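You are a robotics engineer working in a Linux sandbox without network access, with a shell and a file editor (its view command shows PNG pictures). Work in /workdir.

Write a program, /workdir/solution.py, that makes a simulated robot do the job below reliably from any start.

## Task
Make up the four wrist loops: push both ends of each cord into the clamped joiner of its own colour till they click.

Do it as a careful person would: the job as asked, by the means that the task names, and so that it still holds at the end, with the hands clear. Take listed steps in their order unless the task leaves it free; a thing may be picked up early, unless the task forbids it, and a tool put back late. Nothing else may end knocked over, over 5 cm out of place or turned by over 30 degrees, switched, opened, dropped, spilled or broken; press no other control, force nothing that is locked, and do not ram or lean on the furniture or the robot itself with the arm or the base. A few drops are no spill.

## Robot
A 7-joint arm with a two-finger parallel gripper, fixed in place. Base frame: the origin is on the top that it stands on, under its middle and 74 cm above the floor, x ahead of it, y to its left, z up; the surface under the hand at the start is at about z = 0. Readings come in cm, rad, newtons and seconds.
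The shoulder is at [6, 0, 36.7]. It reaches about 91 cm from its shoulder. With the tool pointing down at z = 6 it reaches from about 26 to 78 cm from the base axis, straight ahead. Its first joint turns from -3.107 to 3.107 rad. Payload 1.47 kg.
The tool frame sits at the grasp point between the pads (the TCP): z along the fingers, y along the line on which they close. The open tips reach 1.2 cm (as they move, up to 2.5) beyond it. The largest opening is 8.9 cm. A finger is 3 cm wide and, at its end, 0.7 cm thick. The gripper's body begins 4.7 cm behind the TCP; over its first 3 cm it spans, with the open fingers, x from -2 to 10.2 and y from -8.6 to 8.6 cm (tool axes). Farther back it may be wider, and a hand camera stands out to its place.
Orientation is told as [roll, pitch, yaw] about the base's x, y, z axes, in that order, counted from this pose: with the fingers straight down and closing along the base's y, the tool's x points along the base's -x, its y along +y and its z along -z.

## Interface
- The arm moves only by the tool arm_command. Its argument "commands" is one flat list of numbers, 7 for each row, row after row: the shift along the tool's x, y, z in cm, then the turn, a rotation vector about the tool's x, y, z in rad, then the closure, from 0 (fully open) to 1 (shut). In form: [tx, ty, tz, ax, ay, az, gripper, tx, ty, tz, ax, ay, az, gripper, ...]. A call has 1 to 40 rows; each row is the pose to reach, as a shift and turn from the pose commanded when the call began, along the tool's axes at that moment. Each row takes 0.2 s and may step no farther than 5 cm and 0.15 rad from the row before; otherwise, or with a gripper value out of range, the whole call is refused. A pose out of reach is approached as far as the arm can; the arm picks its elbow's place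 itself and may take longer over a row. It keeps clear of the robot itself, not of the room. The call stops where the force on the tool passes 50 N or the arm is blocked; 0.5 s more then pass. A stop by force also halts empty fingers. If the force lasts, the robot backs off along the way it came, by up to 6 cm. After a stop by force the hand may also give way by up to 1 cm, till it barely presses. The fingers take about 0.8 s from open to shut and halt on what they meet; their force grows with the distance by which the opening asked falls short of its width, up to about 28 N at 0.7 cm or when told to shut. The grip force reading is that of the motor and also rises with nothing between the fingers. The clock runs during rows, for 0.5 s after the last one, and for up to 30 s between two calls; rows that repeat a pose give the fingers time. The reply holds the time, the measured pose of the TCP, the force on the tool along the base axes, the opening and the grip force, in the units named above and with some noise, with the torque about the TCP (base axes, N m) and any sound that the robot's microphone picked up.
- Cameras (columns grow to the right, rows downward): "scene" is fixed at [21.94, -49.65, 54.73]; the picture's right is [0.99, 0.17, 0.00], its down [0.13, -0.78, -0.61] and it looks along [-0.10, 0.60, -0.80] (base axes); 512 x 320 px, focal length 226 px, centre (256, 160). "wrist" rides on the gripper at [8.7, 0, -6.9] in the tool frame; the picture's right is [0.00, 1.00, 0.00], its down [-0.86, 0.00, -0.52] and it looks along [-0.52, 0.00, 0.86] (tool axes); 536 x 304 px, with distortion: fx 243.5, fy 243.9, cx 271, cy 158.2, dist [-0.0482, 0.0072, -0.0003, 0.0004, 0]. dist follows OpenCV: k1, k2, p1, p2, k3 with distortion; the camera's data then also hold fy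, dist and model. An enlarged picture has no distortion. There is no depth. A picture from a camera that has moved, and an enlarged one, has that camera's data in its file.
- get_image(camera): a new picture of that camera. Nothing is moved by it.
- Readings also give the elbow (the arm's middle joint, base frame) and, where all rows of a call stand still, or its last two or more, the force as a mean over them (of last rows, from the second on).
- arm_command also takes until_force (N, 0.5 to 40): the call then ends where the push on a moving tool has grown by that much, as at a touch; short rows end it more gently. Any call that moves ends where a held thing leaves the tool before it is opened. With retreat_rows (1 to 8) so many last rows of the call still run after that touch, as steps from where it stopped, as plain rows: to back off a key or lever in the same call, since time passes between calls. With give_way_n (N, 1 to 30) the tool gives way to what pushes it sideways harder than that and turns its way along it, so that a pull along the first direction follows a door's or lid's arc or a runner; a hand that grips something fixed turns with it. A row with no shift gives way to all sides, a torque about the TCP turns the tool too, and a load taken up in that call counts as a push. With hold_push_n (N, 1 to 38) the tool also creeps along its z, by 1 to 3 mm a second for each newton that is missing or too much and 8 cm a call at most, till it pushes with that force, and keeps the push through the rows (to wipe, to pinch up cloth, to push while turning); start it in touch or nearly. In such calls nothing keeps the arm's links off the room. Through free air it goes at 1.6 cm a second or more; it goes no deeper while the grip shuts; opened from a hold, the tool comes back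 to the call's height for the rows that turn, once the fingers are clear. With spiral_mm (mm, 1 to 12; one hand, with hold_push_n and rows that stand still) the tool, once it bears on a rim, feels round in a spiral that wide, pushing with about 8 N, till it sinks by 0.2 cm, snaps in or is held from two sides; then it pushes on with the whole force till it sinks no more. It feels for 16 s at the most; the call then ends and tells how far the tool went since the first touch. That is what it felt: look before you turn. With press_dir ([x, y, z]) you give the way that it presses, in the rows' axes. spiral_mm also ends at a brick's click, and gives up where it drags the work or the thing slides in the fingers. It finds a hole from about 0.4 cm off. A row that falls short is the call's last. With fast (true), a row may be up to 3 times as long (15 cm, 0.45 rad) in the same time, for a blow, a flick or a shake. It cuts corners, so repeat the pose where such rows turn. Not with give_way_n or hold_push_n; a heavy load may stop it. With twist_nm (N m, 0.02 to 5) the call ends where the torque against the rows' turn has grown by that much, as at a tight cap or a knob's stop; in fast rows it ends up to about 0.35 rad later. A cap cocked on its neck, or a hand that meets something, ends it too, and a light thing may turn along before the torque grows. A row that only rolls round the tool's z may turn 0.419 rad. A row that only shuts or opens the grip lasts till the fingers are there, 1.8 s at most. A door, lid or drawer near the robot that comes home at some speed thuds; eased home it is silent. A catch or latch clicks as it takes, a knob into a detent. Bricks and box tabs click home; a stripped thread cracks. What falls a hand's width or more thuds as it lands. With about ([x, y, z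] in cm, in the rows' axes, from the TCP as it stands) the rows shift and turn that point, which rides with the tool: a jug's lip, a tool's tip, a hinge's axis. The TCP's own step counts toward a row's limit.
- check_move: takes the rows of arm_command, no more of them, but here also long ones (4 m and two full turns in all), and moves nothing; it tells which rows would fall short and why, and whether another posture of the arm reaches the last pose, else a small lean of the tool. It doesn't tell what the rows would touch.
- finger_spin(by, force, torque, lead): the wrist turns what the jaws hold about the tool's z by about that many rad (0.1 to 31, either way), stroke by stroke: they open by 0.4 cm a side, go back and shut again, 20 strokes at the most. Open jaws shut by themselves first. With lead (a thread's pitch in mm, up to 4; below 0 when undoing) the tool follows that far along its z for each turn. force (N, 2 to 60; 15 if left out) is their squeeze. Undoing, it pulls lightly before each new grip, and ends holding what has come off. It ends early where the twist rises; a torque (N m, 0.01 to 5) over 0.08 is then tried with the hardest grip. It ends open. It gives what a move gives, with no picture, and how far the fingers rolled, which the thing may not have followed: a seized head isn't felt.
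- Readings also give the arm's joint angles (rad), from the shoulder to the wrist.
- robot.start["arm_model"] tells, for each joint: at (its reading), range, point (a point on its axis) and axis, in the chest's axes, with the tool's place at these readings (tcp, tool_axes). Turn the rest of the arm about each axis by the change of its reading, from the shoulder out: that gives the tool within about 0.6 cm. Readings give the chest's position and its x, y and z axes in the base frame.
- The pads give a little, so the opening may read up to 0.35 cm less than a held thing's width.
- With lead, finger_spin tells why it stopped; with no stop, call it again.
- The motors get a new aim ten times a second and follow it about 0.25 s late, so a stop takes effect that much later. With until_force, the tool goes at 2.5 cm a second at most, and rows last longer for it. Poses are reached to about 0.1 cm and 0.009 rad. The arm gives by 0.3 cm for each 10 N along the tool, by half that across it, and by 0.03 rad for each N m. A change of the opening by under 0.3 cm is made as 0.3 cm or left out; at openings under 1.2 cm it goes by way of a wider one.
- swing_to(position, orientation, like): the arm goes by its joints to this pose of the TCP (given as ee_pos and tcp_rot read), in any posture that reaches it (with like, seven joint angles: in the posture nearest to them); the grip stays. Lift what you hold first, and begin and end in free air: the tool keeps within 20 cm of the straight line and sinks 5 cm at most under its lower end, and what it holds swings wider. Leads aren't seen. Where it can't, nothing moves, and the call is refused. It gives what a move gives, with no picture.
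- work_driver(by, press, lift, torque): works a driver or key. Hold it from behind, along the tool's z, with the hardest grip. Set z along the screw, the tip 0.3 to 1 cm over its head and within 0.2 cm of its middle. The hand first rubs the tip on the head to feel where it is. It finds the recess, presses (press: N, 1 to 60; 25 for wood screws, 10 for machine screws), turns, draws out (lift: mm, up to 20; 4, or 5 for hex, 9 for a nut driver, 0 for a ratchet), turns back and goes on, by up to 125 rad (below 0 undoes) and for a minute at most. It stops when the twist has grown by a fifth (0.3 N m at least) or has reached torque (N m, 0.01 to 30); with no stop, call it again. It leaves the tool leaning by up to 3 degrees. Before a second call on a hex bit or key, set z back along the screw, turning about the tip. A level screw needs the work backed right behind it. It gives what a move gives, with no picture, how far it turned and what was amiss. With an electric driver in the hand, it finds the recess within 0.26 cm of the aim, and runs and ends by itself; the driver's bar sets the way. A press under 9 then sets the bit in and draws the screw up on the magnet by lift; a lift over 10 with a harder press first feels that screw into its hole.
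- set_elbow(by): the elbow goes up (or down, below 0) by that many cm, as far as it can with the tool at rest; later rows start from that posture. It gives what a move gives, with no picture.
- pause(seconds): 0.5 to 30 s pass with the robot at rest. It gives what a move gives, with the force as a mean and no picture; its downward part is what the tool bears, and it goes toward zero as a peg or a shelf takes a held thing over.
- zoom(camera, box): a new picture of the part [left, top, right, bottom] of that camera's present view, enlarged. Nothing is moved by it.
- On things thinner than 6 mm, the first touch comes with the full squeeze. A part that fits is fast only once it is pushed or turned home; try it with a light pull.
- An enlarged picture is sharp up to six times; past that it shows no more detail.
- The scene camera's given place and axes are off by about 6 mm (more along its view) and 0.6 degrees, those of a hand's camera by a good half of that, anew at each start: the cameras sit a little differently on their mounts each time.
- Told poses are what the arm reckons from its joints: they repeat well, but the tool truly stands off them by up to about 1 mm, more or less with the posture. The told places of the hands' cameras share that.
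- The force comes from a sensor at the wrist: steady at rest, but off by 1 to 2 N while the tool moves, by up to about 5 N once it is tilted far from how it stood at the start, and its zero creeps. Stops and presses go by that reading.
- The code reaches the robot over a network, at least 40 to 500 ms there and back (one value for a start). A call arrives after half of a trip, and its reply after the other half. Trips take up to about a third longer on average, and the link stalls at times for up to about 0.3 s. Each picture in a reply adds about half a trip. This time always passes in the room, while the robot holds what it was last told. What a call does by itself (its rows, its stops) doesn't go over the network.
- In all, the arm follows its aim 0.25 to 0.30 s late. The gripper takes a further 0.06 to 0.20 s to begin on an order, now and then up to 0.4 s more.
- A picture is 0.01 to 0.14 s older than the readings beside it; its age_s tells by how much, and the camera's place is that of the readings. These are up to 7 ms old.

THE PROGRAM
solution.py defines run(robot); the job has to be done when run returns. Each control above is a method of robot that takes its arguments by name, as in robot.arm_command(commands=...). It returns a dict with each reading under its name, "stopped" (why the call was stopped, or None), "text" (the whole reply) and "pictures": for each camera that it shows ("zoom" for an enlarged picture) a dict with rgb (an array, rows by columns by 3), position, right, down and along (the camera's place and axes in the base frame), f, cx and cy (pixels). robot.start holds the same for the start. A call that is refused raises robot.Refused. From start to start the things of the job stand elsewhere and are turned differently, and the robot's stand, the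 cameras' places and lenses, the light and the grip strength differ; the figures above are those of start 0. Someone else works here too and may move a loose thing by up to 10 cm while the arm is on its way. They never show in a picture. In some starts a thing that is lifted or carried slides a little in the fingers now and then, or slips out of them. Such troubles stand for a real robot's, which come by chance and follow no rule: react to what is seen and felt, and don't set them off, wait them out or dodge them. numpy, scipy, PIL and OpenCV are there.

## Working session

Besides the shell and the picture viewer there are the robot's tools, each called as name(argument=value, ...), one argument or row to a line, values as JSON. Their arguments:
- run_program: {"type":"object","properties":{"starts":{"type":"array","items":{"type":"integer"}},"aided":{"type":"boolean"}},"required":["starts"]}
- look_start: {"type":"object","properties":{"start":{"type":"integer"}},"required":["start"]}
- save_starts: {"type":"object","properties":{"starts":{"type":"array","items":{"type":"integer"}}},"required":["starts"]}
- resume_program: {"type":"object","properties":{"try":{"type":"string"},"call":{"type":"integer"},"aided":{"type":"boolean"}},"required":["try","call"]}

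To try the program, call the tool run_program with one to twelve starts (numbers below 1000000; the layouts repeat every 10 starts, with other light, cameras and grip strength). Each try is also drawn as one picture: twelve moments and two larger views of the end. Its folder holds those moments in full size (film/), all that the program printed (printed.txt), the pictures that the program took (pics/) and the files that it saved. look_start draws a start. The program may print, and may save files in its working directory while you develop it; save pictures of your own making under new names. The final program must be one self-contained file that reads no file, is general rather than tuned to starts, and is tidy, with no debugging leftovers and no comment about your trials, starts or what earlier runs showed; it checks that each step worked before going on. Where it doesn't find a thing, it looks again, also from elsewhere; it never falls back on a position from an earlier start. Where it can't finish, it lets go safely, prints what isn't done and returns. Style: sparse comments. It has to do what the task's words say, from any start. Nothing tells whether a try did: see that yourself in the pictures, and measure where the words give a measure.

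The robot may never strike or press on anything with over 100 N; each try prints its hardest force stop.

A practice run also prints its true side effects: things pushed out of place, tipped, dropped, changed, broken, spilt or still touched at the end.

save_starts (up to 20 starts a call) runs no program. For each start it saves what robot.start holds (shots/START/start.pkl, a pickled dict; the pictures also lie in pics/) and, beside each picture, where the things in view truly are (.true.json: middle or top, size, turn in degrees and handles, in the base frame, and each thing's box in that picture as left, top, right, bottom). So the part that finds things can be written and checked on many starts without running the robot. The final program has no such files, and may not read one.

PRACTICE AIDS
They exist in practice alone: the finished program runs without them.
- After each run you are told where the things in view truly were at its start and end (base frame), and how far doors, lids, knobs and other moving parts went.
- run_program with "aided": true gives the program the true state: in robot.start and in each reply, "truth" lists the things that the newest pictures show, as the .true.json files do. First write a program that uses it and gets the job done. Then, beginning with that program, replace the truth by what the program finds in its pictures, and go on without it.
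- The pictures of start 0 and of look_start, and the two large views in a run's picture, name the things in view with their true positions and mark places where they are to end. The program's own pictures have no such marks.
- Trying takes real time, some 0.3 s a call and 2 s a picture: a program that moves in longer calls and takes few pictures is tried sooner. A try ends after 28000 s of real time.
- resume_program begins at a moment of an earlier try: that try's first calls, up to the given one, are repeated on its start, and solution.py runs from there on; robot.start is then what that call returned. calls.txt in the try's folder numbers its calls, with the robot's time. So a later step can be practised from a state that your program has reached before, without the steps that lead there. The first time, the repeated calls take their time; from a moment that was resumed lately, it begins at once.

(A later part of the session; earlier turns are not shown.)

run_program(
  starts=[70,71,72,73,74,75,76,77,78,79,84,94],
  aided=true,
)

```text
start 70: the program ran to its end; ended at 1043 s after 744 calls; force stops 0; side effects: none; picture: runs/031_start70/film.png
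truly, at the start (base frame, cm): red loop cord middle [54.7, -23.6, 0.3]; red cord end middle [49.7, -15.0, 0.5], turned 17.0 degrees; red cord end middle [54.0, -13.7, 0.5], turned 17.0 degrees; black loop cord middle [9.7, -29.6, 0.2]; black cord end middle [9.4, -19.7, 0.5], turned -11.0 degrees; black cord end middle [13.7, -20.5, 0.5], turned -11.0 degrees; green loop cord middle [78.5, -14.5, 0.3]; green cord end middle [76.2, -4.9, 0.5], turned 1.0 degrees; green cord end middle [80.6, -4.8, 0.5], turned 1.0 degrees; blue loop cord middle [19.1, -14.6, 0.3]; wrist loop card middle [34.2, 16.2, 9.0], turned 3.0 degrees
truly, at the end (base frame, cm): red loop cord middle [31.3, -13.2, 1.6]; red cord end middle [29.9, -3.7, 2.9], turned 2.0 degrees; red cord end middle [32.5, -3.6, 2.9], turned 3.0 degrees; black loop cord middle [39.5, -12.8, 1.6]; black cord end middle [37.5, -3.3, 3.0], turned 2.0 degrees; black cord end middle [40.1, -3.2, 2.9], turned 3.0 degrees; green loop cord middle [46.6, -12.5, 1.6]; green cord end middle [45.1, -3.0, 2.9], turned 2.0 degrees; green cord end middle [47.7, -2.9, 2.9], turned 3.0 degrees; blue loop cord middle [54.8, -12.1, 1.6]; blue cord end middle [52.7, -2.6, 3.0], turned 3.0 degrees; blue cord end middle [55.3, -2.5, 2.9], turned 3.0 degrees; wrist loop card middle [34.2, 16.2, 9.0], turned 3.0 degrees
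END t 1042.6 calls 744 pics 81 real 1651 failures {'red': 6, 'black': 4, 'green': 4, 'blue': 5}

start 71: the program ran to its end; ended at 831 s after 599 calls; force stops 0; side effects: none; picture: runs/031_start71/film.png
truly, at the start (base frame, cm): red loop cord middle [49.5, -30.7, 0.3]; red cord end middle [47.8, -20.9, 0.5], turned -3.0 degrees; red cord end middle [52.2, -21.2, 0.5], turned -3.0 degrees; black loop cord middle [10.0, -29.9, 0.3]; green loop cord middle [70.8, -35.4, 0.3]; green cord end middle [67.8, -25.9, 0.5], turned 5.0 degrees; green cord end middle [72.2, -25.5, 0.5], turned 5.0 degrees; blue loop cord middle [18.6, -15.2, 0.3]; wrist loop card middle [46.5, 8.2, 9.0], turned -8.0 degrees
truly, at the end (base frame, cm): red loop cord middle [27.9, -17.5, 1.5]; red cord end middle [27.6, -7.9, 2.9], turned -6.0 degrees; red cord end middle [30.2, -8.2, 2.9], turned -6.0 degrees; black loop cord middle [35.7, -18.3, 1.6]; black cord end middle [35.1, -8.7, 2.9], turned -6.0 degrees; black cord end middle [37.7, -8.9, 2.9], turned -6.0 degrees; green loop cord middle [43.4, -18.8, 1.4]; green cord end middle [42.7, -9.5, 3.0], turned -6.0 degrees; green cord end middle [45.3, -9.8, 2.9], turned -6.0 degrees; blue loop cord middle [53.8, -18.3, 1.1]; blue cord end middle [50.3, -10.4, 2.9], turned -6.0 degrees; blue cord end middle [52.8, -10.7, 3.0], turned -6.0 degrees; wrist loop card middle [46.5, 8.2, 9.0], turned -8.0 degrees
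STOP 395 open_to<rear_push<g stopped in row 1: the held thing left the tool; the commanded pose is now the measured one
END t 830.6 calls 599 pics 67 real 1438 failures {'red': 2, 'black': 2, 'green': 7, 'blue': 3}

start 72: the program ran to its end; ended at 922 s after 621 calls; force stops 0; side effects: none; picture: runs/031_start72/film.png
truly, at the start (base frame, cm): red loop cord middle [61.6, -16.3, 0.3]; black loop cord middle [8.8, -24.5, 0.3]; black cord end middle [11.3, -14.8, 0.5], turned -27.0 degrees; black cord end middle [15.2, -16.8, 0.5], turned -27.0 degrees; green loop cord middle [77.8, -8.7, 0.3]; green cord end middle [75.0, 0.8, 0.5], turned 4.0 degrees; green cord end middle [79.4, 1.1, 0.5], turned 4.0 degrees; blue loop cord middle [35.7, -18.3, 0.3]; blue cord end middle [31.4, -9.4, 0.5], turned 13.0 degrees; blue cord end middle [35.7, -8.4, 0.5], turned 13.0 degrees
truly, at the end (base frame, cm): red loop cord middle [32.9, -13.4, 1.6]; red cord end middle [31.2, -4.0, 2.9], turned 4.0 degrees; red cord end middle [33.7, -3.8, 3.0], turned 4.0 degrees; black loop cord middle [41.0, -12.8, 1.6]; black cord end middle [38.7, -3.4, 2.9], turned 4.0 degrees; black cord end middle [41.3, -3.2, 2.9], turned 4.0 degrees; green loop cord middle [47.9, -12.4, 1.6]; green cord end middle [46.3, -2.9, 2.9], turned 4.0 degrees; green cord end middle [48.9, -2.9, 2.9], turned 4.0 degrees; blue loop cord middle [55.6, -11.8, 1.6]; blue cord end middle [53.9, -2.4, 3.0], turned 4.0 degrees; blue cord end middle [56.5, -2.2, 3.0], turned 4.0 degrees; wrist loop card middle [44.4, 14.5, 9.0], turned 6.0 degrees
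END t 921.6 calls 621 pics 68 real 1479 failures {'red': 2, 'black': 5, 'green': 5, 'blue': 2}

start 73: the program ran to its end; ended at 890 s after 629 calls; force stops 0; side effects: none; picture: runs/031_start73/film.png
truly, at the start (base frame, cm): red loop cord middle [48.1, -36.2, 0.3]; red cord end middle [47.7, -26.3, 0.5], turned -11.0 degrees; red cord end middle [52.0, -27.1, 0.5], turned -11.0 degrees; black loop cord middle [8.9, -32.7, 0.2]; black cord end middle [6.7, -23.0, 0.5], turned 0.0 degrees; black cord end middle [11.1, -23.0, 0.5], turned 0.0 degrees; green loop cord middle [74.6, -26.0, 0.3]; green cord end middle [71.6, -16.5, 0.5], turned 5.0 degrees; green cord end middle [76.0, -16.2, 0.5], turned 5.0 degrees; blue loop cord middle [29.6, -33.4, 0.3]; wrist loop card middle [42.3, 7.7, 9.0], turned -10.0 degrees
truly, at the end (base frame, cm): red loop cord middle [29.7, -19.8, 1.6]; red cord end middle [30.2, -10.2, 2.9], turned -11.0 degrees; red cord end middle [32.7, -10.8, 2.9], turned -11.0 degrees; black loop cord middle [36.9, -21.2, 1.6]; black cord end middle [37.7, -11.6, 3.0], turned -11.0 degrees; black cord end middle [40.2, -12.1, 2.9], turned -11.0 degrees; green loop cord middle [44.2, -22.7, 1.6]; green cord end middle [45.1, -13.1, 3.0], turned -11.0 degrees; green cord end middle [47.7, -13.7, 3.0], turned -11.0 degrees; blue loop cord middle [51.8, -24.2, 1.6]; blue cord end middle [52.6, -14.6, 3.0], turned -11.0 degrees; blue cord end middle [55.1, -15.1, 3.0], turned -11.0 degrees; wrist loop card middle [42.3, 7.7, 9.0], turned -10.0 degrees
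END t 889.6 calls 629 pics 69 real 1422 failures {'red': 3, 'black': 4, 'green': 2, 'blue': 6}

start 74: the program ran to its end; ended at 991 s after 602 calls; force stops 0; side effects: none; picture: runs/031_start74/film.png
truly, at the start (base frame, cm): red loop cord middle [35.1, -21.7, 0.2]; red cord end middle [25.9, -25.6, 0.5], turned 100.0 degrees; red cord end middle [25.2, -21.3, 0.5], turned 100.0 degrees; black loop cord middle [15.3, -73.3, 0.3]; black cord end middle [5.4, -72.4, 0.5], turned 72.0 degrees; black cord end middle [6.8, -68.2, 0.5], turned 72.0 degrees; green loop cord middle [26.4, -8.3, 0.3]; blue loop cord middle [17.2, -52.6, 0.3]; blue cord end middle [10.6, -60.0, 0.5], turned 125.0 degrees; blue cord end middle [8.0, -56.5, 0.5], turned 125.0 degrees
truly, at the end (base frame, cm): red loop cord middle [18.6, -47.1, 1.6]; red cord end middle [9.1, -48.7, 2.9], turned 92.0 degrees; red cord end middle [9.0, -46.1, 3.0], turned 93.0 degrees; black loop cord middle [18.3, -39.7, 1.6]; black cord end middle [8.8, -41.1, 2.9], turned 92.0 degrees; black cord end middle [8.8, -38.5, 2.9], turned 93.0 degrees; green loop cord middle [18.0, -32.0, 1.6]; green cord end middle [8.5, -33.5, 3.0], turned 92.0 degrees; green cord end middle [8.3, -30.9, 3.0], turned 93.0 degrees; blue loop cord middle [17.7, -24.7, 1.7]; blue cord end middle [8.2, -25.9, 2.9], turned 91.0 degrees; blue cord end middle [8.1, -23.3, 3.0], turned 92.0 degrees; wrist loop card middle [-11.7, -43.5, 9.0], turned 92.0 degrees
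END t 991.1 calls 602 pics 69 real 1523 failures {'red': 2, 'black': 3, 'green': 6, 'blue': 3}

start 75: the program ran to its end; ended at 1298 s after 892 calls; force stops 0; side effects: none; picture: runs/031_start75/film.png
truly, at the start (base frame, cm): red loop cord middle [75.2, -8.9, 0.3]; red cord end middle [67.7, -2.5, 0.5], turned 36.0 degrees; red cord end middle [71.2, 0.1, 0.5], turned 36.0 degrees; black loop cord middle [19.4, -18.0, 0.3]; green loop cord middle [71.5, -24.6, 0.3]; green cord end middle [73.9, -14.9, 0.5], turned -27.0 degrees; green cord end middle [77.9, -16.9, 0.5], turned -27.0 degrees; blue loop cord middle [31.9, -33.3, 0.2]; blue cord end middle [30.1, -23.5, 0.5], turned 23.0 degrees; wrist loop card middle [49.0, 11.6, 9.0], turned 4.0 degrees
truly, at the end (base frame, cm): red loop cord middle [30.9, -16.0, 1.6]; red cord end middle [29.9, -6.5, 2.9], turned -1.0 degrees; red cord end middle [32.5, -6.5, 2.9], turned -1.0 degrees; black loop cord middle [38.9, -16.1, 1.6]; black cord end middle [37.5, -6.5, 3.0], turned -1.0 degrees; black cord end middle [40.1, -6.6, 3.0], turned -1.0 degrees; green loop cord middle [45.3, -15.9, 1.8]; green cord end middle [45.1, -6.8, 2.9], turned -2.0 degrees; green cord end middle [47.7, -6.8, 3.0], turned -1.0 degrees; blue loop cord middle [53.9, -16.4, 1.7]; blue cord end middle [52.8, -6.9, 2.9], turned 0.0 degrees; blue cord end middle [55.3, -6.9, 2.9], turned -1.0 degrees; wrist loop card middle [49.0, 11.6, 9.0], turned 4.0 degrees
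END t 1298.3 calls 892 pics 101 real 1879 failures {'red': 2, 'black': 5, 'green': 12, 'blue': 5}

start 76: the program ran to its end; ended at 779 s after 518 calls; force stops 0; side effects: none; picture: runs/031_start76/film.png
truly, at the start (base frame, cm): red loop cord middle [61.2, -2.1, 0.3]; red cord end middle [56.9, 6.8, 0.5], turned 12.0 degrees; red cord end middle [61.2, 7.8, 0.5], turned 12.0 degrees; black loop cord middle [8.9, -27.3, 0.3]; black cord end middle [4.2, -18.6, 0.5], turned 15.0 degrees; black cord end middle [8.5, -17.4, 0.5], turned 15.0 degrees; green loop cord middle [70.8, -7.3, 0.3]; green cord end middle [64.0, -0.1, 0.5], turned 30.0 degrees; green cord end middle [67.6, 2.1, 0.5], turned 32.0 degrees; blue loop cord middle [18.4, -24.8, 0.3]; wrist loop card middle [38.4, 19.6, 9.0], turned 0.0 degrees
truly, at the end (base frame, cm): red loop cord middle [26.5, -11.1, 1.6]; red cord end middle [26.7, -1.4, 3.0], turned 9.0 degrees; black loop cord middle [35.8, -8.7, 1.4]; black cord end middle [34.2, -0.2, 2.9], turned 9.0 degrees; black cord end middle [31.6, -0.6, 2.9], turned 9.0 degrees; green loop cord middle [41.7, -8.7, 1.6]; green cord end middle [39.1, 0.6, 2.9], turned 9.0 degrees; green cord end middle [41.7, 1.0, 3.0], turned 9.0 degrees; blue loop cord middle [49.7, -7.5, 1.6]; blue cord end middle [46.7, 1.7, 2.9], turned 9.0 degrees; blue cord end middle [49.2, 2.1, 2.9], turned 9.0 degrees; wrist loop card middle [38.4, 19.6, 9.0], turned 0.0 degrees
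END t 778.5 calls 518 pics 59 real 1256 failures {'red': 3, 'black': 4, 'green': 2, 'blue': 2}

start 77: the program ran to its end; ended at 675 s after 487 calls; force stops 0; side effects: none; picture: runs/031_start77/film.png
truly, at the start (base frame, cm): red loop cord middle [65.3, -29.4, 0.2]; red cord end middle [58.7, -21.9, 0.5], turned 28.0 degrees; red cord end middle [62.6, -19.8, 0.5], turned 28.0 degrees; black loop cord middle [17.9, -16.7, 0.3]; black cord end middle [14.3, -7.5, 0.5], turned 9.0 degrees; black cord end middle [18.6, -6.8, 0.5], turned 9.0 degrees; green loop cord middle [78.4, -12.3, 0.3]; green cord end middle [74.0, -3.4, 0.5], turned 14.0 degrees; green cord end middle [78.3, -2.4, 0.5], turned 14.0 degrees; blue loop cord middle [21.2, -8.6, 0.4]; blue cord end middle [15.6, -1.1, 0.5], turned 33.0 degrees; blue cord end middle [19.3, 1.4, 0.5], turned 33.0 degrees; wrist loop card middle [42.2, 16.2, 9.0], turned 1.0 degrees
truly, at the end (base frame, cm): red loop cord middle [32.4, -13.0, 1.6]; red cord end middle [30.2, -3.6, 2.9], turned 3.0 degrees; red cord end middle [32.8, -3.3, 2.9], turned 3.0 degrees; black loop cord middle [39.8, -12.6, 1.6]; black cord end middle [37.8, -3.1, 2.9], turned 3.0 degrees; black cord end middle [40.4, -3.0, 3.0], turned 3.0 degrees; green loop cord middle [46.9, -12.1, 1.6]; green cord end middle [45.4, -2.7, 2.9], turned 3.0 degrees; green cord end middle [48.0, -2.5, 2.9], turned 3.0 degrees; blue loop cord middle [53.8, -11.3, 1.6]; blue cord end middle [53.0, -2.2, 3.0], turned 3.0 degrees; blue cord end middle [55.6, -2.0, 3.0], turned 3.0 degrees; wrist loop card middle [42.2, 16.2, 9.0], turned 1.0 degrees
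END t 675.0 calls 487 pics 55 real 1157 failures {'red': 2, 'black': 2, 'green': 2, 'blue': 4}

start 78: the program ran to its end; ended at 726 s after 494 calls; force stops 0; side effects: none; picture: runs/031_start78/film.png
truly, at the start (base frame, cm): red loop cord middle [57.7, -4.1, 0.3]; red cord end middle [60.7, 5.4, 0.5], turned -31.0 degrees; red cord end middle [64.5, 3.2, 0.5], turned -31.0 degrees; black loop cord middle [7.6, -23.9, 0.3]; black cord end middle [8.9, -14.0, 0.5], turned -20.0 degrees; black cord end middle [13.0, -15.5, 0.5], turned -20.0 degrees; green loop cord middle [72.5, -19.7, 0.3]; green cord end middle [70.9, -9.9, 0.5], turned -3.0 degrees; green cord end middle [75.3, -10.1, 0.5], turned -3.0 degrees; blue loop cord middle [19.9, -30.0, 0.2]; blue cord end middle [21.6, -20.2, 0.5], turned -22.0 degrees; blue cord end middle [25.7, -21.9, 0.5], turned -22.0 degrees; wrist loop card middle [37.6, 16.4, 9.0], turned 6.0 degrees
truly, at the end (base frame, cm): red loop cord middle [23.5, -9.0, 1.4]; red cord end middle [28.8, -1.5, 2.9], turned 3.0 degrees; black loop cord middle [35.1, -10.8, 1.6]; black cord end middle [33.7, -1.3, 3.0], turned 2.0 degrees; black cord end middle [36.3, -1.3, 2.9], turned 2.0 degrees; green loop cord middle [42.7, -10.6, 1.6]; green cord end middle [41.3, -1.2, 2.9], turned 1.0 degrees; green cord end middle [43.9, -1.0, 3.0], turned 2.0 degrees; blue loop cord middle [50.8, -10.4, 1.6]; blue cord end middle [48.9, -0.8, 3.0], turned 2.0 degrees; blue cord end middle [51.5, -0.8, 2.9], turned 2.0 degrees; wrist loop card middle [37.6, 16.4, 9.0], turned 6.0 degrees
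END t 725.8 calls 494 pics 56 real 1191 failures {'red': 2, 'black': 5, 'green': 2, 'blue': 2}

start 79: the program ran to its end; ended at 869 s after 612 calls; force stops 0; side effects: none; picture: runs/031_start79/film.png
truly, at the start (base frame, cm): red loop cord middle [61.1, -7.3, 0.3]; red cord end middle [53.5, -1.0, 0.5], turned 37.0 degrees; red cord end middle [57.0, 1.7, 0.5], turned 37.0 degrees; black loop cord middle [21.0, -21.8, 0.3]; black cord end middle [16.1, -13.2, 0.5], turned 17.0 degrees; black cord end middle [20.3, -11.9, 0.5], turned 17.0 degrees; green loop cord middle [78.8, -14.7, 0.2]; green cord end middle [74.9, -5.6, 0.5], turned 10.0 degrees; green cord end middle [79.2, -4.8, 0.5], turned 10.0 degrees; blue loop cord middle [35.0, -25.0, 0.2]; blue cord end middle [35.8, -15.1, 0.5], turned -18.0 degrees; blue cord end middle [40.0, -16.4, 0.5], turned -18.0 degrees; wrist loop card middle [29.3, 22.0, 9.0], turned 16.0 degrees
truly, at the end (base frame, cm): red loop cord middle [35.1, -7.0, 1.6]; red cord end middle [31.4, 1.9, 2.9], turned 13.0 degrees; red cord end middle [33.9, 2.5, 2.9], turned 13.0 degrees; black loop cord middle [42.4, -5.4, 1.6]; black cord end middle [38.8, 3.6, 3.0], turned 13.0 degrees; black cord end middle [41.4, 4.2, 2.9], turned 13.0 degrees; green loop cord middle [49.3, -3.7, 1.6]; green cord end middle [46.2, 5.4, 2.9], turned 13.0 degrees; green cord end middle [48.7, 6.0, 2.9], turned 13.0 degrees; blue loop cord middle [57.3, -1.8, 1.7]; blue cord end middle [53.6, 7.1, 3.0], turned 13.0 degrees; blue cord end middle [56.1, 7.7, 2.9], turned 14.0 degrees; wrist loop card middle [29.3, 22.0, 9.0], turned 16.0 degrees
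END t 868.8 calls 612 pics 67 real 1351 failures {'red': 2, 'black': 4, 'green': 3, 'blue': 6}

start 84: the program ran to its end; ended at 1070 s after 681 calls; force stops 0; side effects: none; picture: runs/031_start84/film.png
truly, at the start (base frame, cm): red loop cord middle [35.1, -21.7, 0.2]; red cord end middle [25.9, -25.6, 0.5], turned 100.0 degrees; red cord end middle [25.2, -21.3, 0.5], turned 100.0 degrees; black loop cord middle [15.3, -73.3, 0.3]; black cord end middle [5.4, -72.4, 0.5], turned 72.0 degrees; black cord end middle [6.8, -68.2, 0.5], turned 72.0 degrees; green loop cord middle [26.4, -8.3, 0.3]; green cord end middle [16.5, -8.0, 0.5], turned 75.0 degrees; green cord end middle [17.6, -3.7, 0.5], turned 75.0 degrees; blue loop cord middle [17.2, -52.6, 0.3]; blue cord end middle [10.6, -60.0, 0.5], turned 125.0 degrees; blue cord end middle [8.0, -56.5, 0.5], turned 125.0 degrees; wrist loop card middle [-11.7, -43.5, 9.0], turned 92.0 degrees
truly, at the end (base frame, cm): red loop cord middle [18.1, -48.6, 1.5]; red cord end middle [9.0, -46.1, 3.0], turned 92.0 degrees; red cord end middle [9.1, -48.7, 3.0], turned 92.0 degrees; black loop cord middle [18.3, -39.0, 1.6]; black cord end middle [8.9, -41.1, 3.0], turned 93.0 degrees; black cord end middle [8.7, -38.4, 2.9], turned 94.0 degrees; green loop cord middle [18.0, -31.9, 1.6]; green cord end middle [8.5, -33.5, 2.9], turned 92.0 degrees; green cord end middle [8.3, -30.9, 3.0], turned 93.0 degrees; blue loop cord middle [17.0, -23.5, 2.2]; blue cord end middle [8.0, -23.3, 2.9], turned 93.0 degrees; blue cord end middle [8.1, -25.9, 3.0], turned 92.0 degrees; wrist loop card middle [-11.7, -43.5, 9.0], turned 92.0 degrees
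END t 1070.3 calls 681 pics 75 real 1657 failures {'red': 3, 'black': 5, 'green': 3, 'blue': 5}

start 94: the program ran to its end; ended at 1858 s after 1213 calls; force stops 0; side effects: none; picture: runs/031_start94/film.png
truly, at the start (base frame, cm): red loop cord middle [35.1, -21.7, 0.2]; red cord end middle [25.9, -25.6, 0.5], turned 100.0 degrees; red cord end middle [25.2, -21.3, 0.5], turned 100.0 degrees; black loop cord middle [15.3, -73.3, 0.3]; black cord end middle [5.4, -72.4, 0.5], turned 72.0 degrees; black cord end middle [6.8, -68.2, 0.5], turned 72.0 degrees; green loop cord middle [26.4, -8.3, 0.3]; green cord end middle [16.5, -8.0, 0.5], turned 75.0 degrees; green cord end middle [17.6, -3.7, 0.5], turned 75.0 degrees; blue loop cord middle [17.2, -52.6, 0.3]; blue cord end middle [10.6, -60.0, 0.5], turned 125.0 degrees; blue cord end middle [8.0, -56.5, 0.5], turned 125.0 degrees; wrist loop card middle [-11.7, -43.5, 9.0], turned 92.0 degrees
truly, at the end (base frame, cm): red loop cord middle [20.3, -47.7, 1.6]; red cord end middle [9.1, -48.6, 3.0], turned 93.0 degrees; red cord end middle [18.3, -49.3, 0.7], turned 155.0 degrees; black loop cord middle [18.2, -40.9, 1.7]; black cord end middle [8.9, -41.1, 3.0], turned 92.0 degrees; black cord end middle [8.7, -38.5, 2.9], turned 92.0 degrees; green loop cord middle [22.2, -36.3, 1.2]; green cord end middle [16.8, -27.4, 0.7], turned 25.0 degrees; green cord end middle [20.8, -28.1, 0.5], turned 42.0 degrees; blue loop cord middle [20.0, -28.9, 2.9]; blue cord end middle [8.2, -25.9, 3.0], turned 93.0 degrees; blue cord end middle [26.5, -41.7, 0.7], turned 176.0 degrees; wrist loop card middle [-11.7, -43.5, 9.0], turned 92.0 degrees
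STOP 582 swing<travel<go the held thing left the tool; the commanded pose is now the measured one
Stopped: dev limit
Not done: the red loop has 1 of its 2 ends in.
Not done: the green loop has 0 of its 2 ends in.
Not done: the blue loop has 1 of its 2 ends in.
END t 1858.0 calls 1213 pics 130 real 3058 failures {'red': 17, 'black': 2, 'green': 8, 'blue': 13}
```

```bash
cd /workdir && cut -c1-190 runs/031_start94/log.txt | head -190
```

```text
[28-55] survey ((red black green blue) [ 19.67 -75.5    0.  ]) -> None 
== blue seated [] plugs (Plug(8.14 -56.40 215) Plug(10.65 -59.98 215)) pts 183 t 70.0
[62-72] grip_plug (blue Plug(10.65 -59.98 215)) -> [-1.07  0.    2.22] 
[72-76] carry (blue -1 [-1.07  0.    2.22]) -> True 
[76-77] check_grip ([-1.07  0.    2.22]) -> ([-2.82 -0.05  2.22] 0.000) 
[77-83] line_up ([  7.49 -25.89   2.96] [-2.82 -0.05  2.22] [[ 1.    0.04  0.  ]
 [ 0.04 -1.    0.  ]
 [ 0.    0.   -1.  ]]) -> [  7.49 -25.89   2.96] 
[83-96] press ([  7.49 -25.89   2.96] [-2.82 -0.05  2.22] [[ 1.    0.04  0.  ]
 [ 0.04 -1.    0.  ]
 [ 0.    0.   -1.  ]]) -> (True 1.129) 
[99-110] find_again (blue [ 16.55 -40.27   1.85]) -> None 
== blue seated [-1] plugs (Plug(8.99 -26.59 191)) pts 132 t 163.0
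moves 28 (([ 14.44 -25.57   0.  ] 9.353 [ 26.44 -11.57   0.  ] 1.800))
[113-120] pinch (blue [ 14.44 -25.57   0.  ] 9.353) -> True 
[110-127] shift_cord (blue) -> [ 14.15 -25.85   7.02] 
[131-131] survey ((blue) [ 14.15 -25.85   7.02]) -> None 
[127-131] find_again (blue [ 14.15 -25.85   7.02]) -> None 
== blue seated [-1] plugs (Plug(8.76 -27.18 211)) pts 109 t 196.1
moves 22 (([ 21.41 -26.75   0.  ] 9.358 [ 23.41 -26.75   0.  ] -2.100))
[134-144] pinch (blue [ 21.41 -26.75   0.  ] 9.358) -> True 
[131-152] shift_cord (blue) -> [ 21.41 -27.36   6.99] 
[161-161] survey ((blue) [  7.31 -24.56   0.  ]) -> None 
[152-161] find_again (blue [ 21.41 -27.36   6.99]) -> None 
== blue seated [-1] plugs (Plug(8.42 -26.56 212)) pts 99 t 238.9
moves 28 (([ 15.26 -24.36   0.  ] 9.358 [ 21.26 -24.36   0.  ] 0.300))
[164-171] pinch (blue [ 15.26 -24.36   0.  ] 9.358) -> False 
[161-171] shift_cord (blue) -> [ 15.36 -24.78   2.96] 
[171-175] find_again (blue [ 15.36 -24.78   2.96]) -> None 
== blue seated [-1] plugs (Plug(8.10 -26.79 202)) pts 131 t 257.9
moves 44 (([ 20.   -22.96   0.  ] 9.611 [ 24.   -26.96   0.  ] -2.400))
[178-188] pinch (blue [ 20.   -22.96   0.  ] 9.611) -> True 
[175-199] shift_cord (blue) -> [ 23.99 -26.95   7.01] 
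[199-215] find_again (blue [ 23.99 -26.95   7.01]) -> None 
== red seated [] plugs (Plug(25.21 -21.27 188) Plug(26.05 -25.36 189)) pts 107 t 317.9
moves 54 (([ 30.51 -24.69   0.  ] 9.542 [ 20.51 -34.69   0.  ] -0.000))
[219-229] pinch (red [ 30.51 -24.69   0.  ] 9.542) -> True 
[215-237] shift_cord (red) -> [ 20.52 -34.6    7.  ] 
[237-241] find_again (red [ 20.52 -34.6    7.  ]) -> None 
== red seated [] plugs (Plug(16.17 -35.04 187) Plug(21.72 -20.29 127)) pts 157 t 361.3
[244-254] grip_plug (red Plug(16.17 -35.04 187)) -> [-1.08 -0.    2.23] 
INJECT drop
[254-259] carry (red -1 [-1.08 -0.    2.23]) -> False 
[265-273] find_again (red [ 16.5  -48.27   6.99]) -> None 
== red seated [] plugs (Plug(14.99 -40.64 198) Plug(21.93 -21.48 120)) pts 155 t 410.5
[276-286] grip_plug (red Plug(14.99 -40.64 198)) -> [-1.09  0.    2.2 ] 
INJECT drop
[286-291] carry (red -1 [-1.09  0.    2.2 ]) -> False 
[297-305] find_again (red [ 16.5  -48.31   7.01]) -> None 
== red seated [] plugs (Plug(14.47 -44.41 208) Plug(22.73 -23.30 294)) pts 156 t 458.4
moves 25 (([ 19.41 -42.     0.  ] 6.683 [ 25.41 -46.     0.  ] -0.000))
[311-321] pinch (red [ 19.41 -42.     0.  ] 6.683) -> True 
[305-329] shift_cord (red) -> [ 25.42 -45.98   7.  ] 
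[329-342] find_again (red [ 25.42 -45.98   7.  ]) -> None 
== black seated [] plugs (Plug(6.89 -68.17 162) Plug(5.55 -72.36 162)) pts 166 t 516.1
[347-357] grip_plug (black Plug(6.89 -68.17 162)) -> [-1.13  0.    2.2 ] 
[357-361] carry (black 1 [-1.13  0.    2.2 ]) -> True 
[361-362] check_grip ([-1.13  0.    2.2 ]) -> ([-2.88 -0.04  2.2 ] 0.000) 
[362-365] line_up ([  8.04 -38.48   2.96] [-2.88 -0.04  2.2 ] [[ 1.    0.04  0.  ]
 [ 0.04 -1.    0.  ]
 [ 0.    0.   -1.  ]]) -> [  8.04 -38.51   2.96] 
[365-379] press ([  8.04 -38.51   2.96] [-2.88 -0.04  2.2 ] [[ 1.    0.04  0.  ]
 [ 0.04 -1.    0.  ]
 [ 0.    0.   -1.  ]]) -> (True 1.158) 
[382-385] find_again (black [ 14.19 -54.22   1.68]) -> None 
== black seated [1] plugs (Plug(21.13 -54.24 250)) pts 146 t 596.1
[390-398] grip_plug (black Plug(21.13 -54.24 250)) -> [-1.12  0.    2.21] 
[398-401] carry (black -1 [-1.12  0.    2.21]) -> True 
[401-402] check_grip ([-1.12  0.    2.21]) -> ([-2.87 -0.02  2.21] 0.000) 
[402-408] line_up ([  8.15 -41.08   2.96] [-2.87 -0.02  2.21] [[ 1.    0.04  0.  ]
 [ 0.04 -1.    0.  ]
 [ 0.    0.   -1.  ]]) -> [  8.15 -41.09   2.96] 
[408-420] press ([  8.15 -41.09   2.96] [-2.87 -0.02  2.21] [[ 1.    0.04  0.  ]
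 [ 0.04 -1.    0.  ]
 [ 0.    0.   -1.  ]]) -> (True 1.031) 
== green seated [] plugs (Plug(16.55 -8.06 165) Plug(17.56 -3.65 166)) pts 170 t 657.1
moves 23 (([ 25.73 -10.51   0.  ] 9.287 [ 23.73 -28.51   0.  ] 0.600))
[431-438] pinch (green [ 25.73 -10.51   0.  ] 9.287) -> True 
[426-447] shift_cord (green) -> [ 23.7  -28.53   6.99] 
[447-454] find_again (green [ 23.7  -28.53   6.99]) -> None 
== green seated [] plugs (Plug(20.45 -10.80 122) Plug(14.77 -31.11 205)) pts 151 t 704.4
moves 23 (([ 19.77 -28.81   0.  ] 6.579 [ 19.77 -40.81   0.  ] 0.300))
[462-472] pinch (green [ 19.77 -28.81   0.  ] 6.579) -> True 
[454-480] shift_cord (green) -> [ 19.76 -40.8    6.95] 
[480-487] find_again (green [ 19.76 -40.8    6.95]) -> None 
== green seated [] plugs (Plug(14.68 -43.59 205) Plug(18.50 -22.51 127)) pts 142 t 758.2
[491-501] grip_plug (green Plug(18.50 -22.51 127)) -> [-1.08  0.    2.14] 
[501-505] carry (green 1 [-1.08  0.    2.14]) -> True 
[505-506] check_grip ([-1.08  0.    2.14]) -> ([-2.83 -0.04  2.14] 0.000) 
INJECT drop at hole
[506-512] line_up ([  8.01 -30.87   2.96] [-2.83 -0.04  2.14] [[ 1.    0.04  0.  ]
 [ 0.04 -1.    0.  ]
 [ 0.    0.   -1.  ]]) -> [  8.01 -30.88   2.96] 
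[522-529] find_again (green [ 16.68 -30.48   7.02]) -> None 
== green seated [] plugs (Plug(19.54 -43.63 243) Plug(9.53 -29.73 193)) pts 148 t 826.5
[533-543] grip_plug (green Plug(9.53 -29.73 193)) -> [-1.11  0.    2.23] 
[543-545] carry (green 1 [-1.11  0.    2.23]) -> True 
[545-546] check_grip ([-1.11  0.    2.23]) -> None 
[552-556] find_again (green [ 15.65 -30.49   6.99]) -> None 
== blue seated [-1] plugs (Plug(29.89 -48.44 308)) pts 144 t 867.9
moves 5 (([ 13.35 -35.03   0.  ] 7.942 [ 17.35 -27.03   0.  ] -0.900))
[561-571] pinch (blue [ 13.35 -35.03   0.  ] 7.942) -> True 
[556-580] shift_cord (blue) -> [ 17.08 -26.94   6.88] 
STOP 582 swing<travel<go the held thing left the tool; the commanded pose is now the measured one
[580-588] find_again (blue [ 17.08 -26.94   6.88]) -> None 
== blue seated [-1] plugs (Plug(31.43 -38.79 344)) pts 129 t 918.1
[596-604] grip_plug (blue Plug(31.43 -38.79 344)) -> [-1.08  0.    2.2 ] 
INJECT drop
[604-614] carry (blue 1 [-1.08  0.    2.2 ]) -> False 
[620-624] find_again (blue [ 15.33 -22.86   6.97]) -> None 
== blue seated [-1] plugs (Plug(31.51 -36.75 355)) pts 125 t 977.6
moves 20 (([ 17.25 -33.83   0.  ] 9.146 [ 17.25 -35.83   0.  ] -1.500))
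[628-638] pinch (blue [ 17.25 -33.83   0.  ] 9.146) -> True 
[624-647] shift_cord (blue) -> [ 17.25 -35.75   6.96] 
[647-656] find_again (blue [ 17.25 -35.75   6.96]) -> None 
== blue seated [-1] plugs (Plug(31.19 -41.08 331)) pts 123 t 1025.0
moves 10 (([ 16.87 -25.84   0.  ] 2.814 [ 14.87 -21.84   0.  ] 1.200))
[659-660] pinch (blue [ 16.87 -25.84   0.  ] 2.814) -> False 
[656-660] shift_cord (blue) -> [ 16.84 -25.83  12.02] 
[660-664] find_again (blue [ 16.84 -25.83  12.02]) -> None 
== red seated [] plugs (Plug(21.81 -29.02 140) Plug(19.60 -46.39 200)) pts 163 t 1034.8
[667-674] grip_plug (red Plug(19.60 -46.39 200)) -> [-1.06 -0.    2.24] 
[674-676] carry (red -1 [-1.06 -0.    2.24]) -> True 
[676-677] check_grip ([-1.06 -0.    2.24]) -> ([-2.81 -0.03  2.24] 0.000) 
[677-683] line_up ([  8.49 -48.67   2.96] [-2.81 -0.03  2.24] [[ 1.    0.04  0.  ]
 [ 0.04 -1.    0.  ]
 [ 0.    0.   -1.  ]]) -> [  8.49 -48.69   2.96] 
[683-697] press ([  8.49 -48.69   2.96] [-2.81 -0.03  2.24] [[ 1.    0.04  0.  ]
 [ 0.04 -1.    0.  ]
 [ 0.    0.   -1.  ]]) -> (True 1.100) 
[700-703] find_again (red [ 19.6  -46.39   0.5 ]) -> None 
== red seated [-1] plugs (Plug(22.49 -29.60 108)) pts 134 t 1089.2
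moves 7 (([ 24.05 -33.84   0.  ] 8.142 [ 26.05 -29.84   0.  ] -0.900))
[707-715] pinch (red [ 24.05 -33.84   0.  ] 8.142) -> True 
[703-724] shift_cord (red) -> [ 26.04 -29.81   6.96] 
[732-732] survey ((red) [ 26.04 -29.81   6.96]) -> None 
[724-732] find_again (red [ 26.04 -29.81   6.96]) -> None 
== red seated [-1] plugs (Plug(25.77 -26.65 77)) pts 76 t 1134.1
moves 38 (([ 24.54 -33.53   0.  ] 7.825 [ 24.54 -33.53   0.  ] 1.200))
[738-748] pinch (red [ 24.54 -33.53   0.  ] 7.825) -> True 
[732-757] shift_cord (red) -> [ 24.53 -33.53   7.01] 
[757-761] find_again (red [ 24.53 -33.53   7.01]) -> None 
== red seated [-1] plugs (Plug(19.99 -30.72 118)) pts 141 t 1177.5
moves 2 (([ 19.18 -29.33   0.  ] 8.346 [ 27.18 -41.33   0.  ] -0.000))
[765-773] pinch (red [ 19.18 -29.33   0.  ] 8.346) -> False 
[761-773] shift_cord (red) -> [ 19.2  -29.41   2.55] 
[779-779] survey ((red) [ 19.2  -29.41   2.55]) -> None 
[773-779] find_again (red [ 19.2  -29.41   2.55]) -> None 
== red seated [-1] plugs (Plug(19.80 -30.41 118)) pts 70 t 1204.3
moves 7 (([ 22.01 -34.41   0.  ] 8.382 [ 26.01 -30.41   0.  ] -0.900))
[784-794] pinch (red [ 22.01 -34.41   0.  ] 8.382) -> True 
[779-803] shift_cord (red) -> [ 25.98 -30.38   6.96] 
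[810-810] survey ((red) [ 25.98 -30.38   6.96]) -> None 
[803-810] find_again (red [ 25.98 -30.38   6.96]) -> None 
== red seated [-1] plugs (Plug(25.31 -27.15 88)) pts 79 t 1249.9
moves 8 (([ 25.18 -32.74   0.  ] 7.963 [ 31.18 -46.74   0.  ] 2.100))
[816-826] pinch (red [ 25.18 -32.74   0.  ] 7.963) -> True 
[810-836] shift_cord (red) -> [ 31.19 -46.7    6.96] 
[836-840] find_again (red [ 31.19 -46.7    6.96]) -> None 
== red seated [-1] plugs (Plug(25.47 -48.33 197)) pts 122 t 1297.7
moves 0 ()
[840-840] shift_cord (red) -> [ 22.42 -46.76   2.96] 
[840-844] find_again (red [ 22.42 -46.76   2.96]) -> None 
== red seated [-1] plugs (Plug(25.28 -48.20 199)) pts 134 t 1303.5
moves 0 ()
[844-844] shift_cord (red) -> [ 22.42 -46.76   2.96] 
[844-847] find_again (red [ 22.42 -46.76   2.96]) -> None 
== red seated [-1] plugs (Plug(25.28 -48.20 200)) pts 134 t 1306.9
moves 16 (([ 29.86 -50.41   0.  ] 10.199 [ 25.86 -56.41   0.  ] -0.600))
[850-860] pinch (red [ 29.86 -50.41   0.  ] 10.199) -> True 
[847-868] shift_cord (red) -> [ 25.88 -56.41   6.99] 
[872-872] survey ((red) [ 25.88 -56.41   6.99]) -> None 
[868-872] find_again (red [ 25.88 -56.41   6.99]) -> None 
== green seated [] plugs (Plug(19.50 -47.66 179)) pts 142 t 1344.3
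moves 8 (([ 25.42 -49.95   0.  ] 5.612 [ 25.42 -33.95   0.  ] -0.000))
[879-889] pinch (green [ 25.42 -49.95   0.  ] 5.612) -> True 
[872-897] shift_cord (green) -> [ 25.37 -33.97   7.03] 
[897-905] find_again (green [ 25.37 -33.97   7.03]) -> None 
== green seated [] plugs (Plug(19.99 -29.81 126) Plug(15.84 -45.27 184)) pts 150 t 1401.8
[909-919] grip_plug (green Plug(19.99 -29.81 126)) -> [-1.09 -0.    2.24] 
INJECT drop
[919-924] carry (green 1 [-1.09 -0.    2.24]) -> False 
[930-941] find_again (green [ 15.73 -30.53   6.96]) -> None 
== green seated [] plugs (Plug(15.85 -45.74 195) Plug(13.43 -36.65 180)) pts 129 t 1454.6
[944-954] grip_plug (green Plug(15.85 -45.74 195)) -> [-1.07 -0.    2.23] 
INJECT drop
[954-960] carry (green -1 [-1.07 -0.    2.23]) -> False 
[977-981] survey ((green) [ 14.29 -31.56   0.  ]) -> None 
[967-981] find_again (green [ 16.79 -33.06   6.97]) -> None 
== green seated [] plugs (Plug(15.71 -34.30 162) Plug(16.47 -32.47 160)) pts 104 t 1520.4
```

View /workdir/runs/031_start94/film.png

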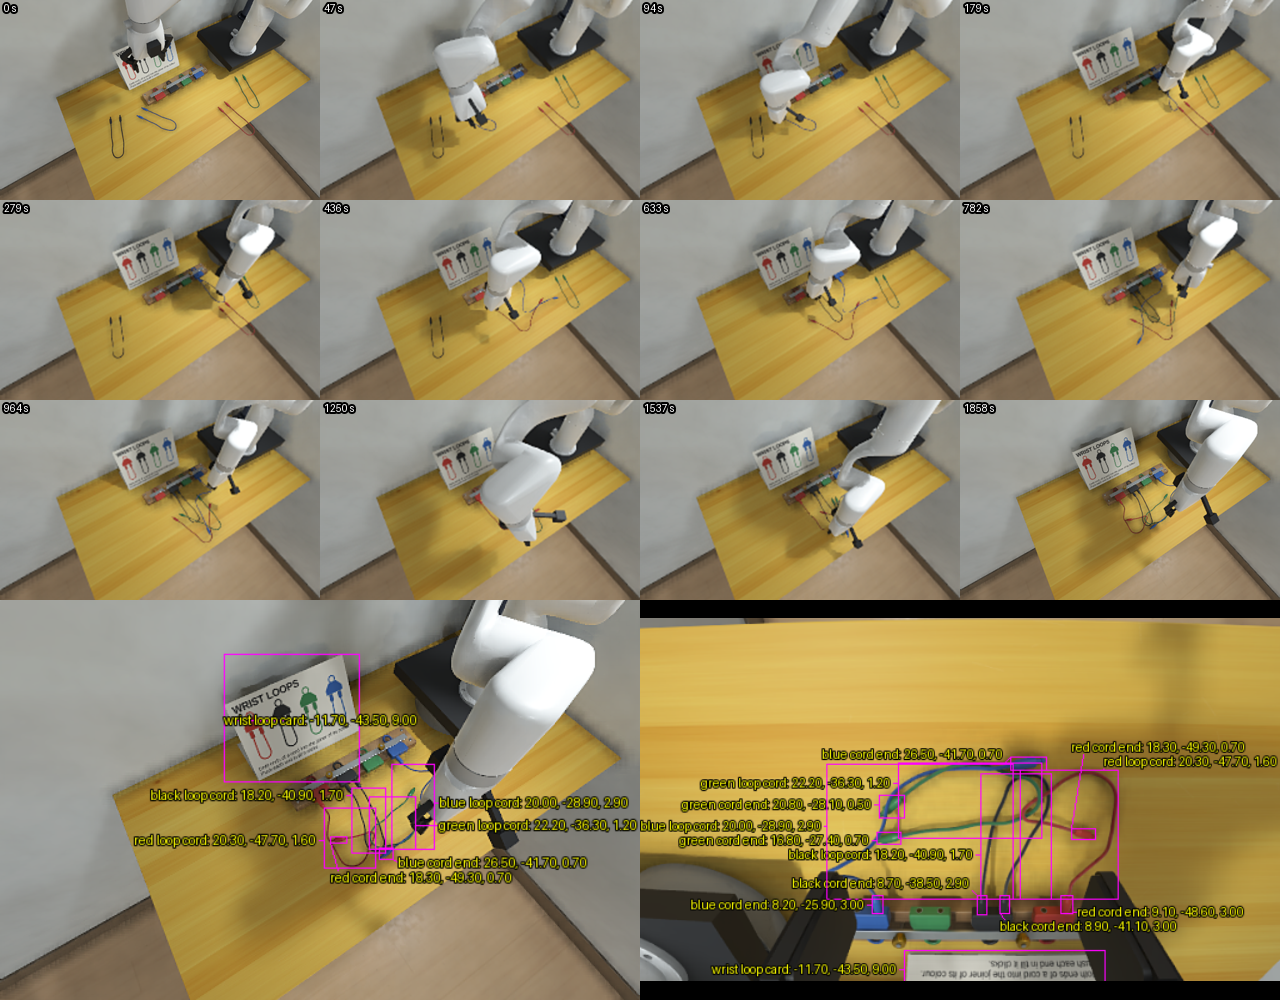

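```bash
cd /workdir && cat steps.py plan.py plan2.py raw.py; cat res.sh ed.py
```

```text
import sys,re
for a in sys.argv[1:]:
    run,col=a.split(':'); print('---',a); out=[]; cur=None
    for l in open(f'runs/{run}/log.txt'):
        l=l.strip()
        if l.startswith('=='):
            cur=[] if (col=='*' or l.split()[1]==col) else None
            if cur is not None: out.append(cur); cur.append(re.sub(r'Plug|plugs |seated | t [\d.]+|== ','',l))
        elif cur is not None:
            m=re.match(r'\[(\d+)-(\d+)\] (\w+) .*-> (.*)',l)
            if m:
                n=m[3]; r=m[4].strip()
                if n in('survey','find_again','empty_holes'): continue
                bad=r.startswith(('None','False','(False'))
                if n=='shift_cord': cur.append('@'+m[1])
                elif bad or n in('pinch','rear_push'): cur.append(f'{n}[{m[1]}-{m[2]}]={r[:14]}')
                elif n=='press': cur.append('click')
            elif l.startswith('INJECT'): cur.append('*'+l[7:])
            elif l.startswith('moves'): cur.append('mv'+l.split()[1])
    for c in out: print(' '.join(c))
# plan.py COLS run[:n] ...   draws state (from STATES if there, else the first survey) and planned actions
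from dev import *
import re
G=code(); globals().update(G)
class R: start=pickle.load(open('shots/0/start.pkl','rb'))
def picture(job,title,colours=COLOURS,plan=True,sc=6):
    rail=job.rail; im=np.full((50*sc,100*sc,3),255,np.uint8); P=lambda p:tuple(int(x) for x in (np.array(rail.local(p))+[50,13])*sc)
    cv2.fillPoly(im,[np.int32([P(np.array([x,y])) for x,y in ((-13.5,-13),(14,-13),(14,21),(-13.5,21))])],(190,190,190))
    cv2.rectangle(im,P(rail.place(-17.5,-6)),P(rail.place(17.5,.5)),(190,210,230),-1); cv2.line(im,(0,43*sc),(100*sc,43*sc),(150,150,150))
    for r in (18.6,71): cv2.circle(im,P(SHOULDER),int(r*sc),(0,200,255),1)
    for p in job.points: cv2.circle(im,P(p),1,BGR[int(p[3])],-1)
    for k,c in enumerate(COLOURS):
        for s in (-1,1): cv2.circle(im,P(rail.hole(c,s)),4,BGR[k],-1 if s in job.seated[c] else 1)
        ok=[job.grip_for(c,p,job.points) is not None for p in job.plugs[c]]
        for p,o in zip(job.plugs[c],ok):
            cv2.arrowedLine(im,P(p.place(-1.75,0.)),P(p.place(1.75,0.)),BGR[k],2,tipLength=.3)
            if o: cv2.circle(im,P(p.middle),12,(0,180,255),1)
        if plan and c in colours and not any(ok) and len(job.seated[c])<2:
            t=time.time(); M=job.moves(c); print(title,c,len(M),'%.1fs'%(time.time()-t),M[:1])
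            for spot,yaw,goal,spin in M[:1]:
                cv2.arrowedLine(im,P(spot),P(goal),(255,0,255),1)
                own=job.cord(c); own=own[apart(own,spot)<12]
                cv2.line(im,P(goal-6*heading(yaw+spin)),P(goal+6*heading(yaw+spin)),(255,150,255),1); cv2.circle(im,P(goal-6*heading(yaw+spin)),3,(255,0,255),1)
    cv2.putText(im,title,(5,15),0,.5,(0,0,0),1); return im
def state(D,st):
    job=Job(R); job.rail=D['rail']; n,c,job.points,pl,job.seated,job.setbacks=st
    job.plugs={k:[Plug(*p) for p in v] for k,v in pl.items()}; job.eye=D['views'][max(m for m,v in D['views'].items() if m<=n and v.who[1]=='look_at')].position; return job
if __name__=='__main__':
  ims=[]
  for a in sys.argv[2:]:
    run=a.split(':')[0]; D=load(run,G)
    if 'states' in D:
        for st in D['states']:
            if ':' in a and not int(a.split(':')[1])<=st[0]<=int(a.split(':')[-1]): continue
            ims.append(picture(state(D,st),f'{run[-2:]}:{st[0]} {st[1]}',[st[1]]))
        continue
    job=Job(R); job.rail=D['rail']
    upto=int(re.search(r'\[\d+-(\d+)\] survey',open(f'runs/{run}/printed.txt').read())[1])
    for n,a,*_ in D['sights']:
        v=D['views'][n]
        if n<=upto and v.who[1]=='look_at': job.remember(Sight(v,job.rail,*a))
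    ims.append(picture(job,run+' '+' '.join(sorted(COLOURS,key=job.crowding))))
  c=int(sys.argv[1]); mont(ims,'pics/m.png',c,1800//c)
# plan2.py COLS run:colour[:n0:n1]   states with the move that was really made
from plan import *
ims=[]
for a in sys.argv[2:]:
    run,col,*rng=a.split(':'); D=load(run,G); rng=[int(x) for x in rng] or [0,9999]
    T=[(int(m[1]),m[2],np.array(eval(m[3])),eval(m[4])[2]) for m in (re.match(r'(\d+) [\d.]+ (\S+) (\[.*?\]) (\[.*?\])',l) for l in open(f'runs/{run}/trace.txt')) if m]
    S=D['states']
    for i,st in enumerate(S):
        if st[1]!=col or not rng[0]<=st[0]<=rng[1]: continue
        end=S[i+1][0] if i+1<len(S) else 1e9
        job=state(D,st); sc=8; im=picture(job,'',[],False,sc); P=lambda p:tuple(int(x) for x in (np.array(job.rail.local(p))+[50,13])*sc)
        A=[t for t in T if st[0]<t[0]<=end and t[1].startswith('open_to<shut_round<pinch')][-1:]; B=[t for t in T if st[0]<t[0]<=end and t[1].startswith('open_to<set_down<shift')]
        for t in A+B: cv2.line(im,P(t[2]-2*heading(t[3])),P(t[2]+2*heading(t[3])),(255,0,255),2)
        if A and B: cv2.arrowedLine(im,P(A[0][2]),P(B[0][2]),(255,0,255),1)
        im=np.ascontiguousarray(im[8*sc:45*sc,22*sc:78*sc]); cv2.putText(im,f'{run[-2:]}:{st[0]} {st[1]}',(5,15),0,.5,(0,0,0),1); ims.append(im)
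c=int(sys.argv[1]); mont(ims,'pics/m.png',c,1800//c)
# usage: raw.py COLS run:n ...
from dev import *
G=code(); globals().update(G)
ims=[]; DD={}
for a in sys.argv[2:]:
    r,n=a.split(':'); n=int(n); r=sorted(glob.glob('runs/*'+r))[-1][5:] if not r.startswith('0') else r
    if r not in DD: DD={r:load(r,G)}
    D=DD[r]; n=max(k for k in D['views'] if k<=n); v=D['views'][n]
    im=np.ascontiguousarray(np.uint8(v.rgb)[...,::-1]); cv2.putText(im,r[-2:]+':'+str(n)+' '+v.who[1],(2,14),0,.5,(255,255,255),1); ims.append(im)
c=int(sys.argv[1]); mont(ims,'pics/m.png',c,1800//c,1800//c*304//536)
# res.sh run file ARGS
cd /workdir; python3 mkres.py $1 $2; echo "ARGS = $3" >> /tmp/res.py; sh build.sh /tmp/res.py
def sub(s,a,b):
    assert s.count(a)==1,(s.count(a),a); return s.replace(a,b)
def cut(s,a,b,new):
    i=s.index(a); j=s.index(b,i) if b else len(s); return s[:i]+new+s[j:]
```

```bash
cd /workdir && python3 steps.py 031_start74:blue 031_start84:blue 029_start54:blue 029_start64:blue 021_start44:blue 2>&1 | cut -c1-200; ls runs | grep -E "start[0-9]*4$"; python3 raw.py 3 031_start94:110 031_start94:131 031_start94:175 031_start94:215 031_start84:112 031_start74:110
```

```text
--- 031_start74:blue
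blue [] ((8.01 -56.52 214) (10.63 -60.05 215)) pts 180
blue [-1] ((9.18 -26.18 190)) pts 138 mv40 pinch[104-114]=True @101
blue [-1] ((29.33 -15.60 61)) pts 153
--- 031_start84:blue
blue [] ((10.61 -59.99 215) (8.17 -56.36 215)) pts 174 *drop carry[60-67]=False
blue [] () pts 157 mv100 pinch[99-109]=True @94
blue [] ((20.71 -38.79 224) (18.61 -30.54 163)) pts 162
blue [1] ((9.38 -27.85 212)) pts 144 mv24 pinch[172-182]=True @168
blue [1] ((29.63 -15.74 292)) pts 142
--- 029_start54:blue
blue [] ((7.97 -56.36 215) (10.49 -59.95 215)) pts 182
blue [-1] ((9.09 -26.48 191)) pts 102 grip_plug[101-102]=None
blue [-1] ((8.83 -26.55 190)) pts 136 mv34 pinch[108-116]=True @105
blue [-1] () pts 110 mv24 pinch[150-160]=True @145
blue [-1] ((9.16 -20.66 183)) pts 140 mv64 pinch[186-194]=True @178
blue [-1] () pts 151 mv35 pinch[532-533]=False @528
blue [-1] ((11.09 -28.53 199)) pts 145 rear_push[578-593]=False
blue [-1] ((10.69 -22.91 183)) pts 136
--- 029_start64:blue
blue [] ((10.58 -60.04 216) (7.98 -56.50 215)) pts 176
blue [-1] ((8.97 -26.55 191)) pts 101 mv18 pinch[99-107]=True @92
blue [-1] ((13.97 -28.56 174)) pts 145
--- 021_start44:blue
Traceback (most recent call last):
  File "/workdir/steps.py", line 4, in <module>
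    for l in open(f'runs/{run}/log.txt'):
             ~~~~^^^^^^^^^^^^^^^^^^^^^^^
FileNotFoundError: [Errno 2] No such file or directory: 'runs/021_start44/log.txt'
012_start4
013_start14
014_start14
018_start34
019_start34
020_start4
021_start44
022_start44
023_start44
026_start44
027_start44
028_start44
029_start54
029_start64
031_start74
031_start84
031_start94
```

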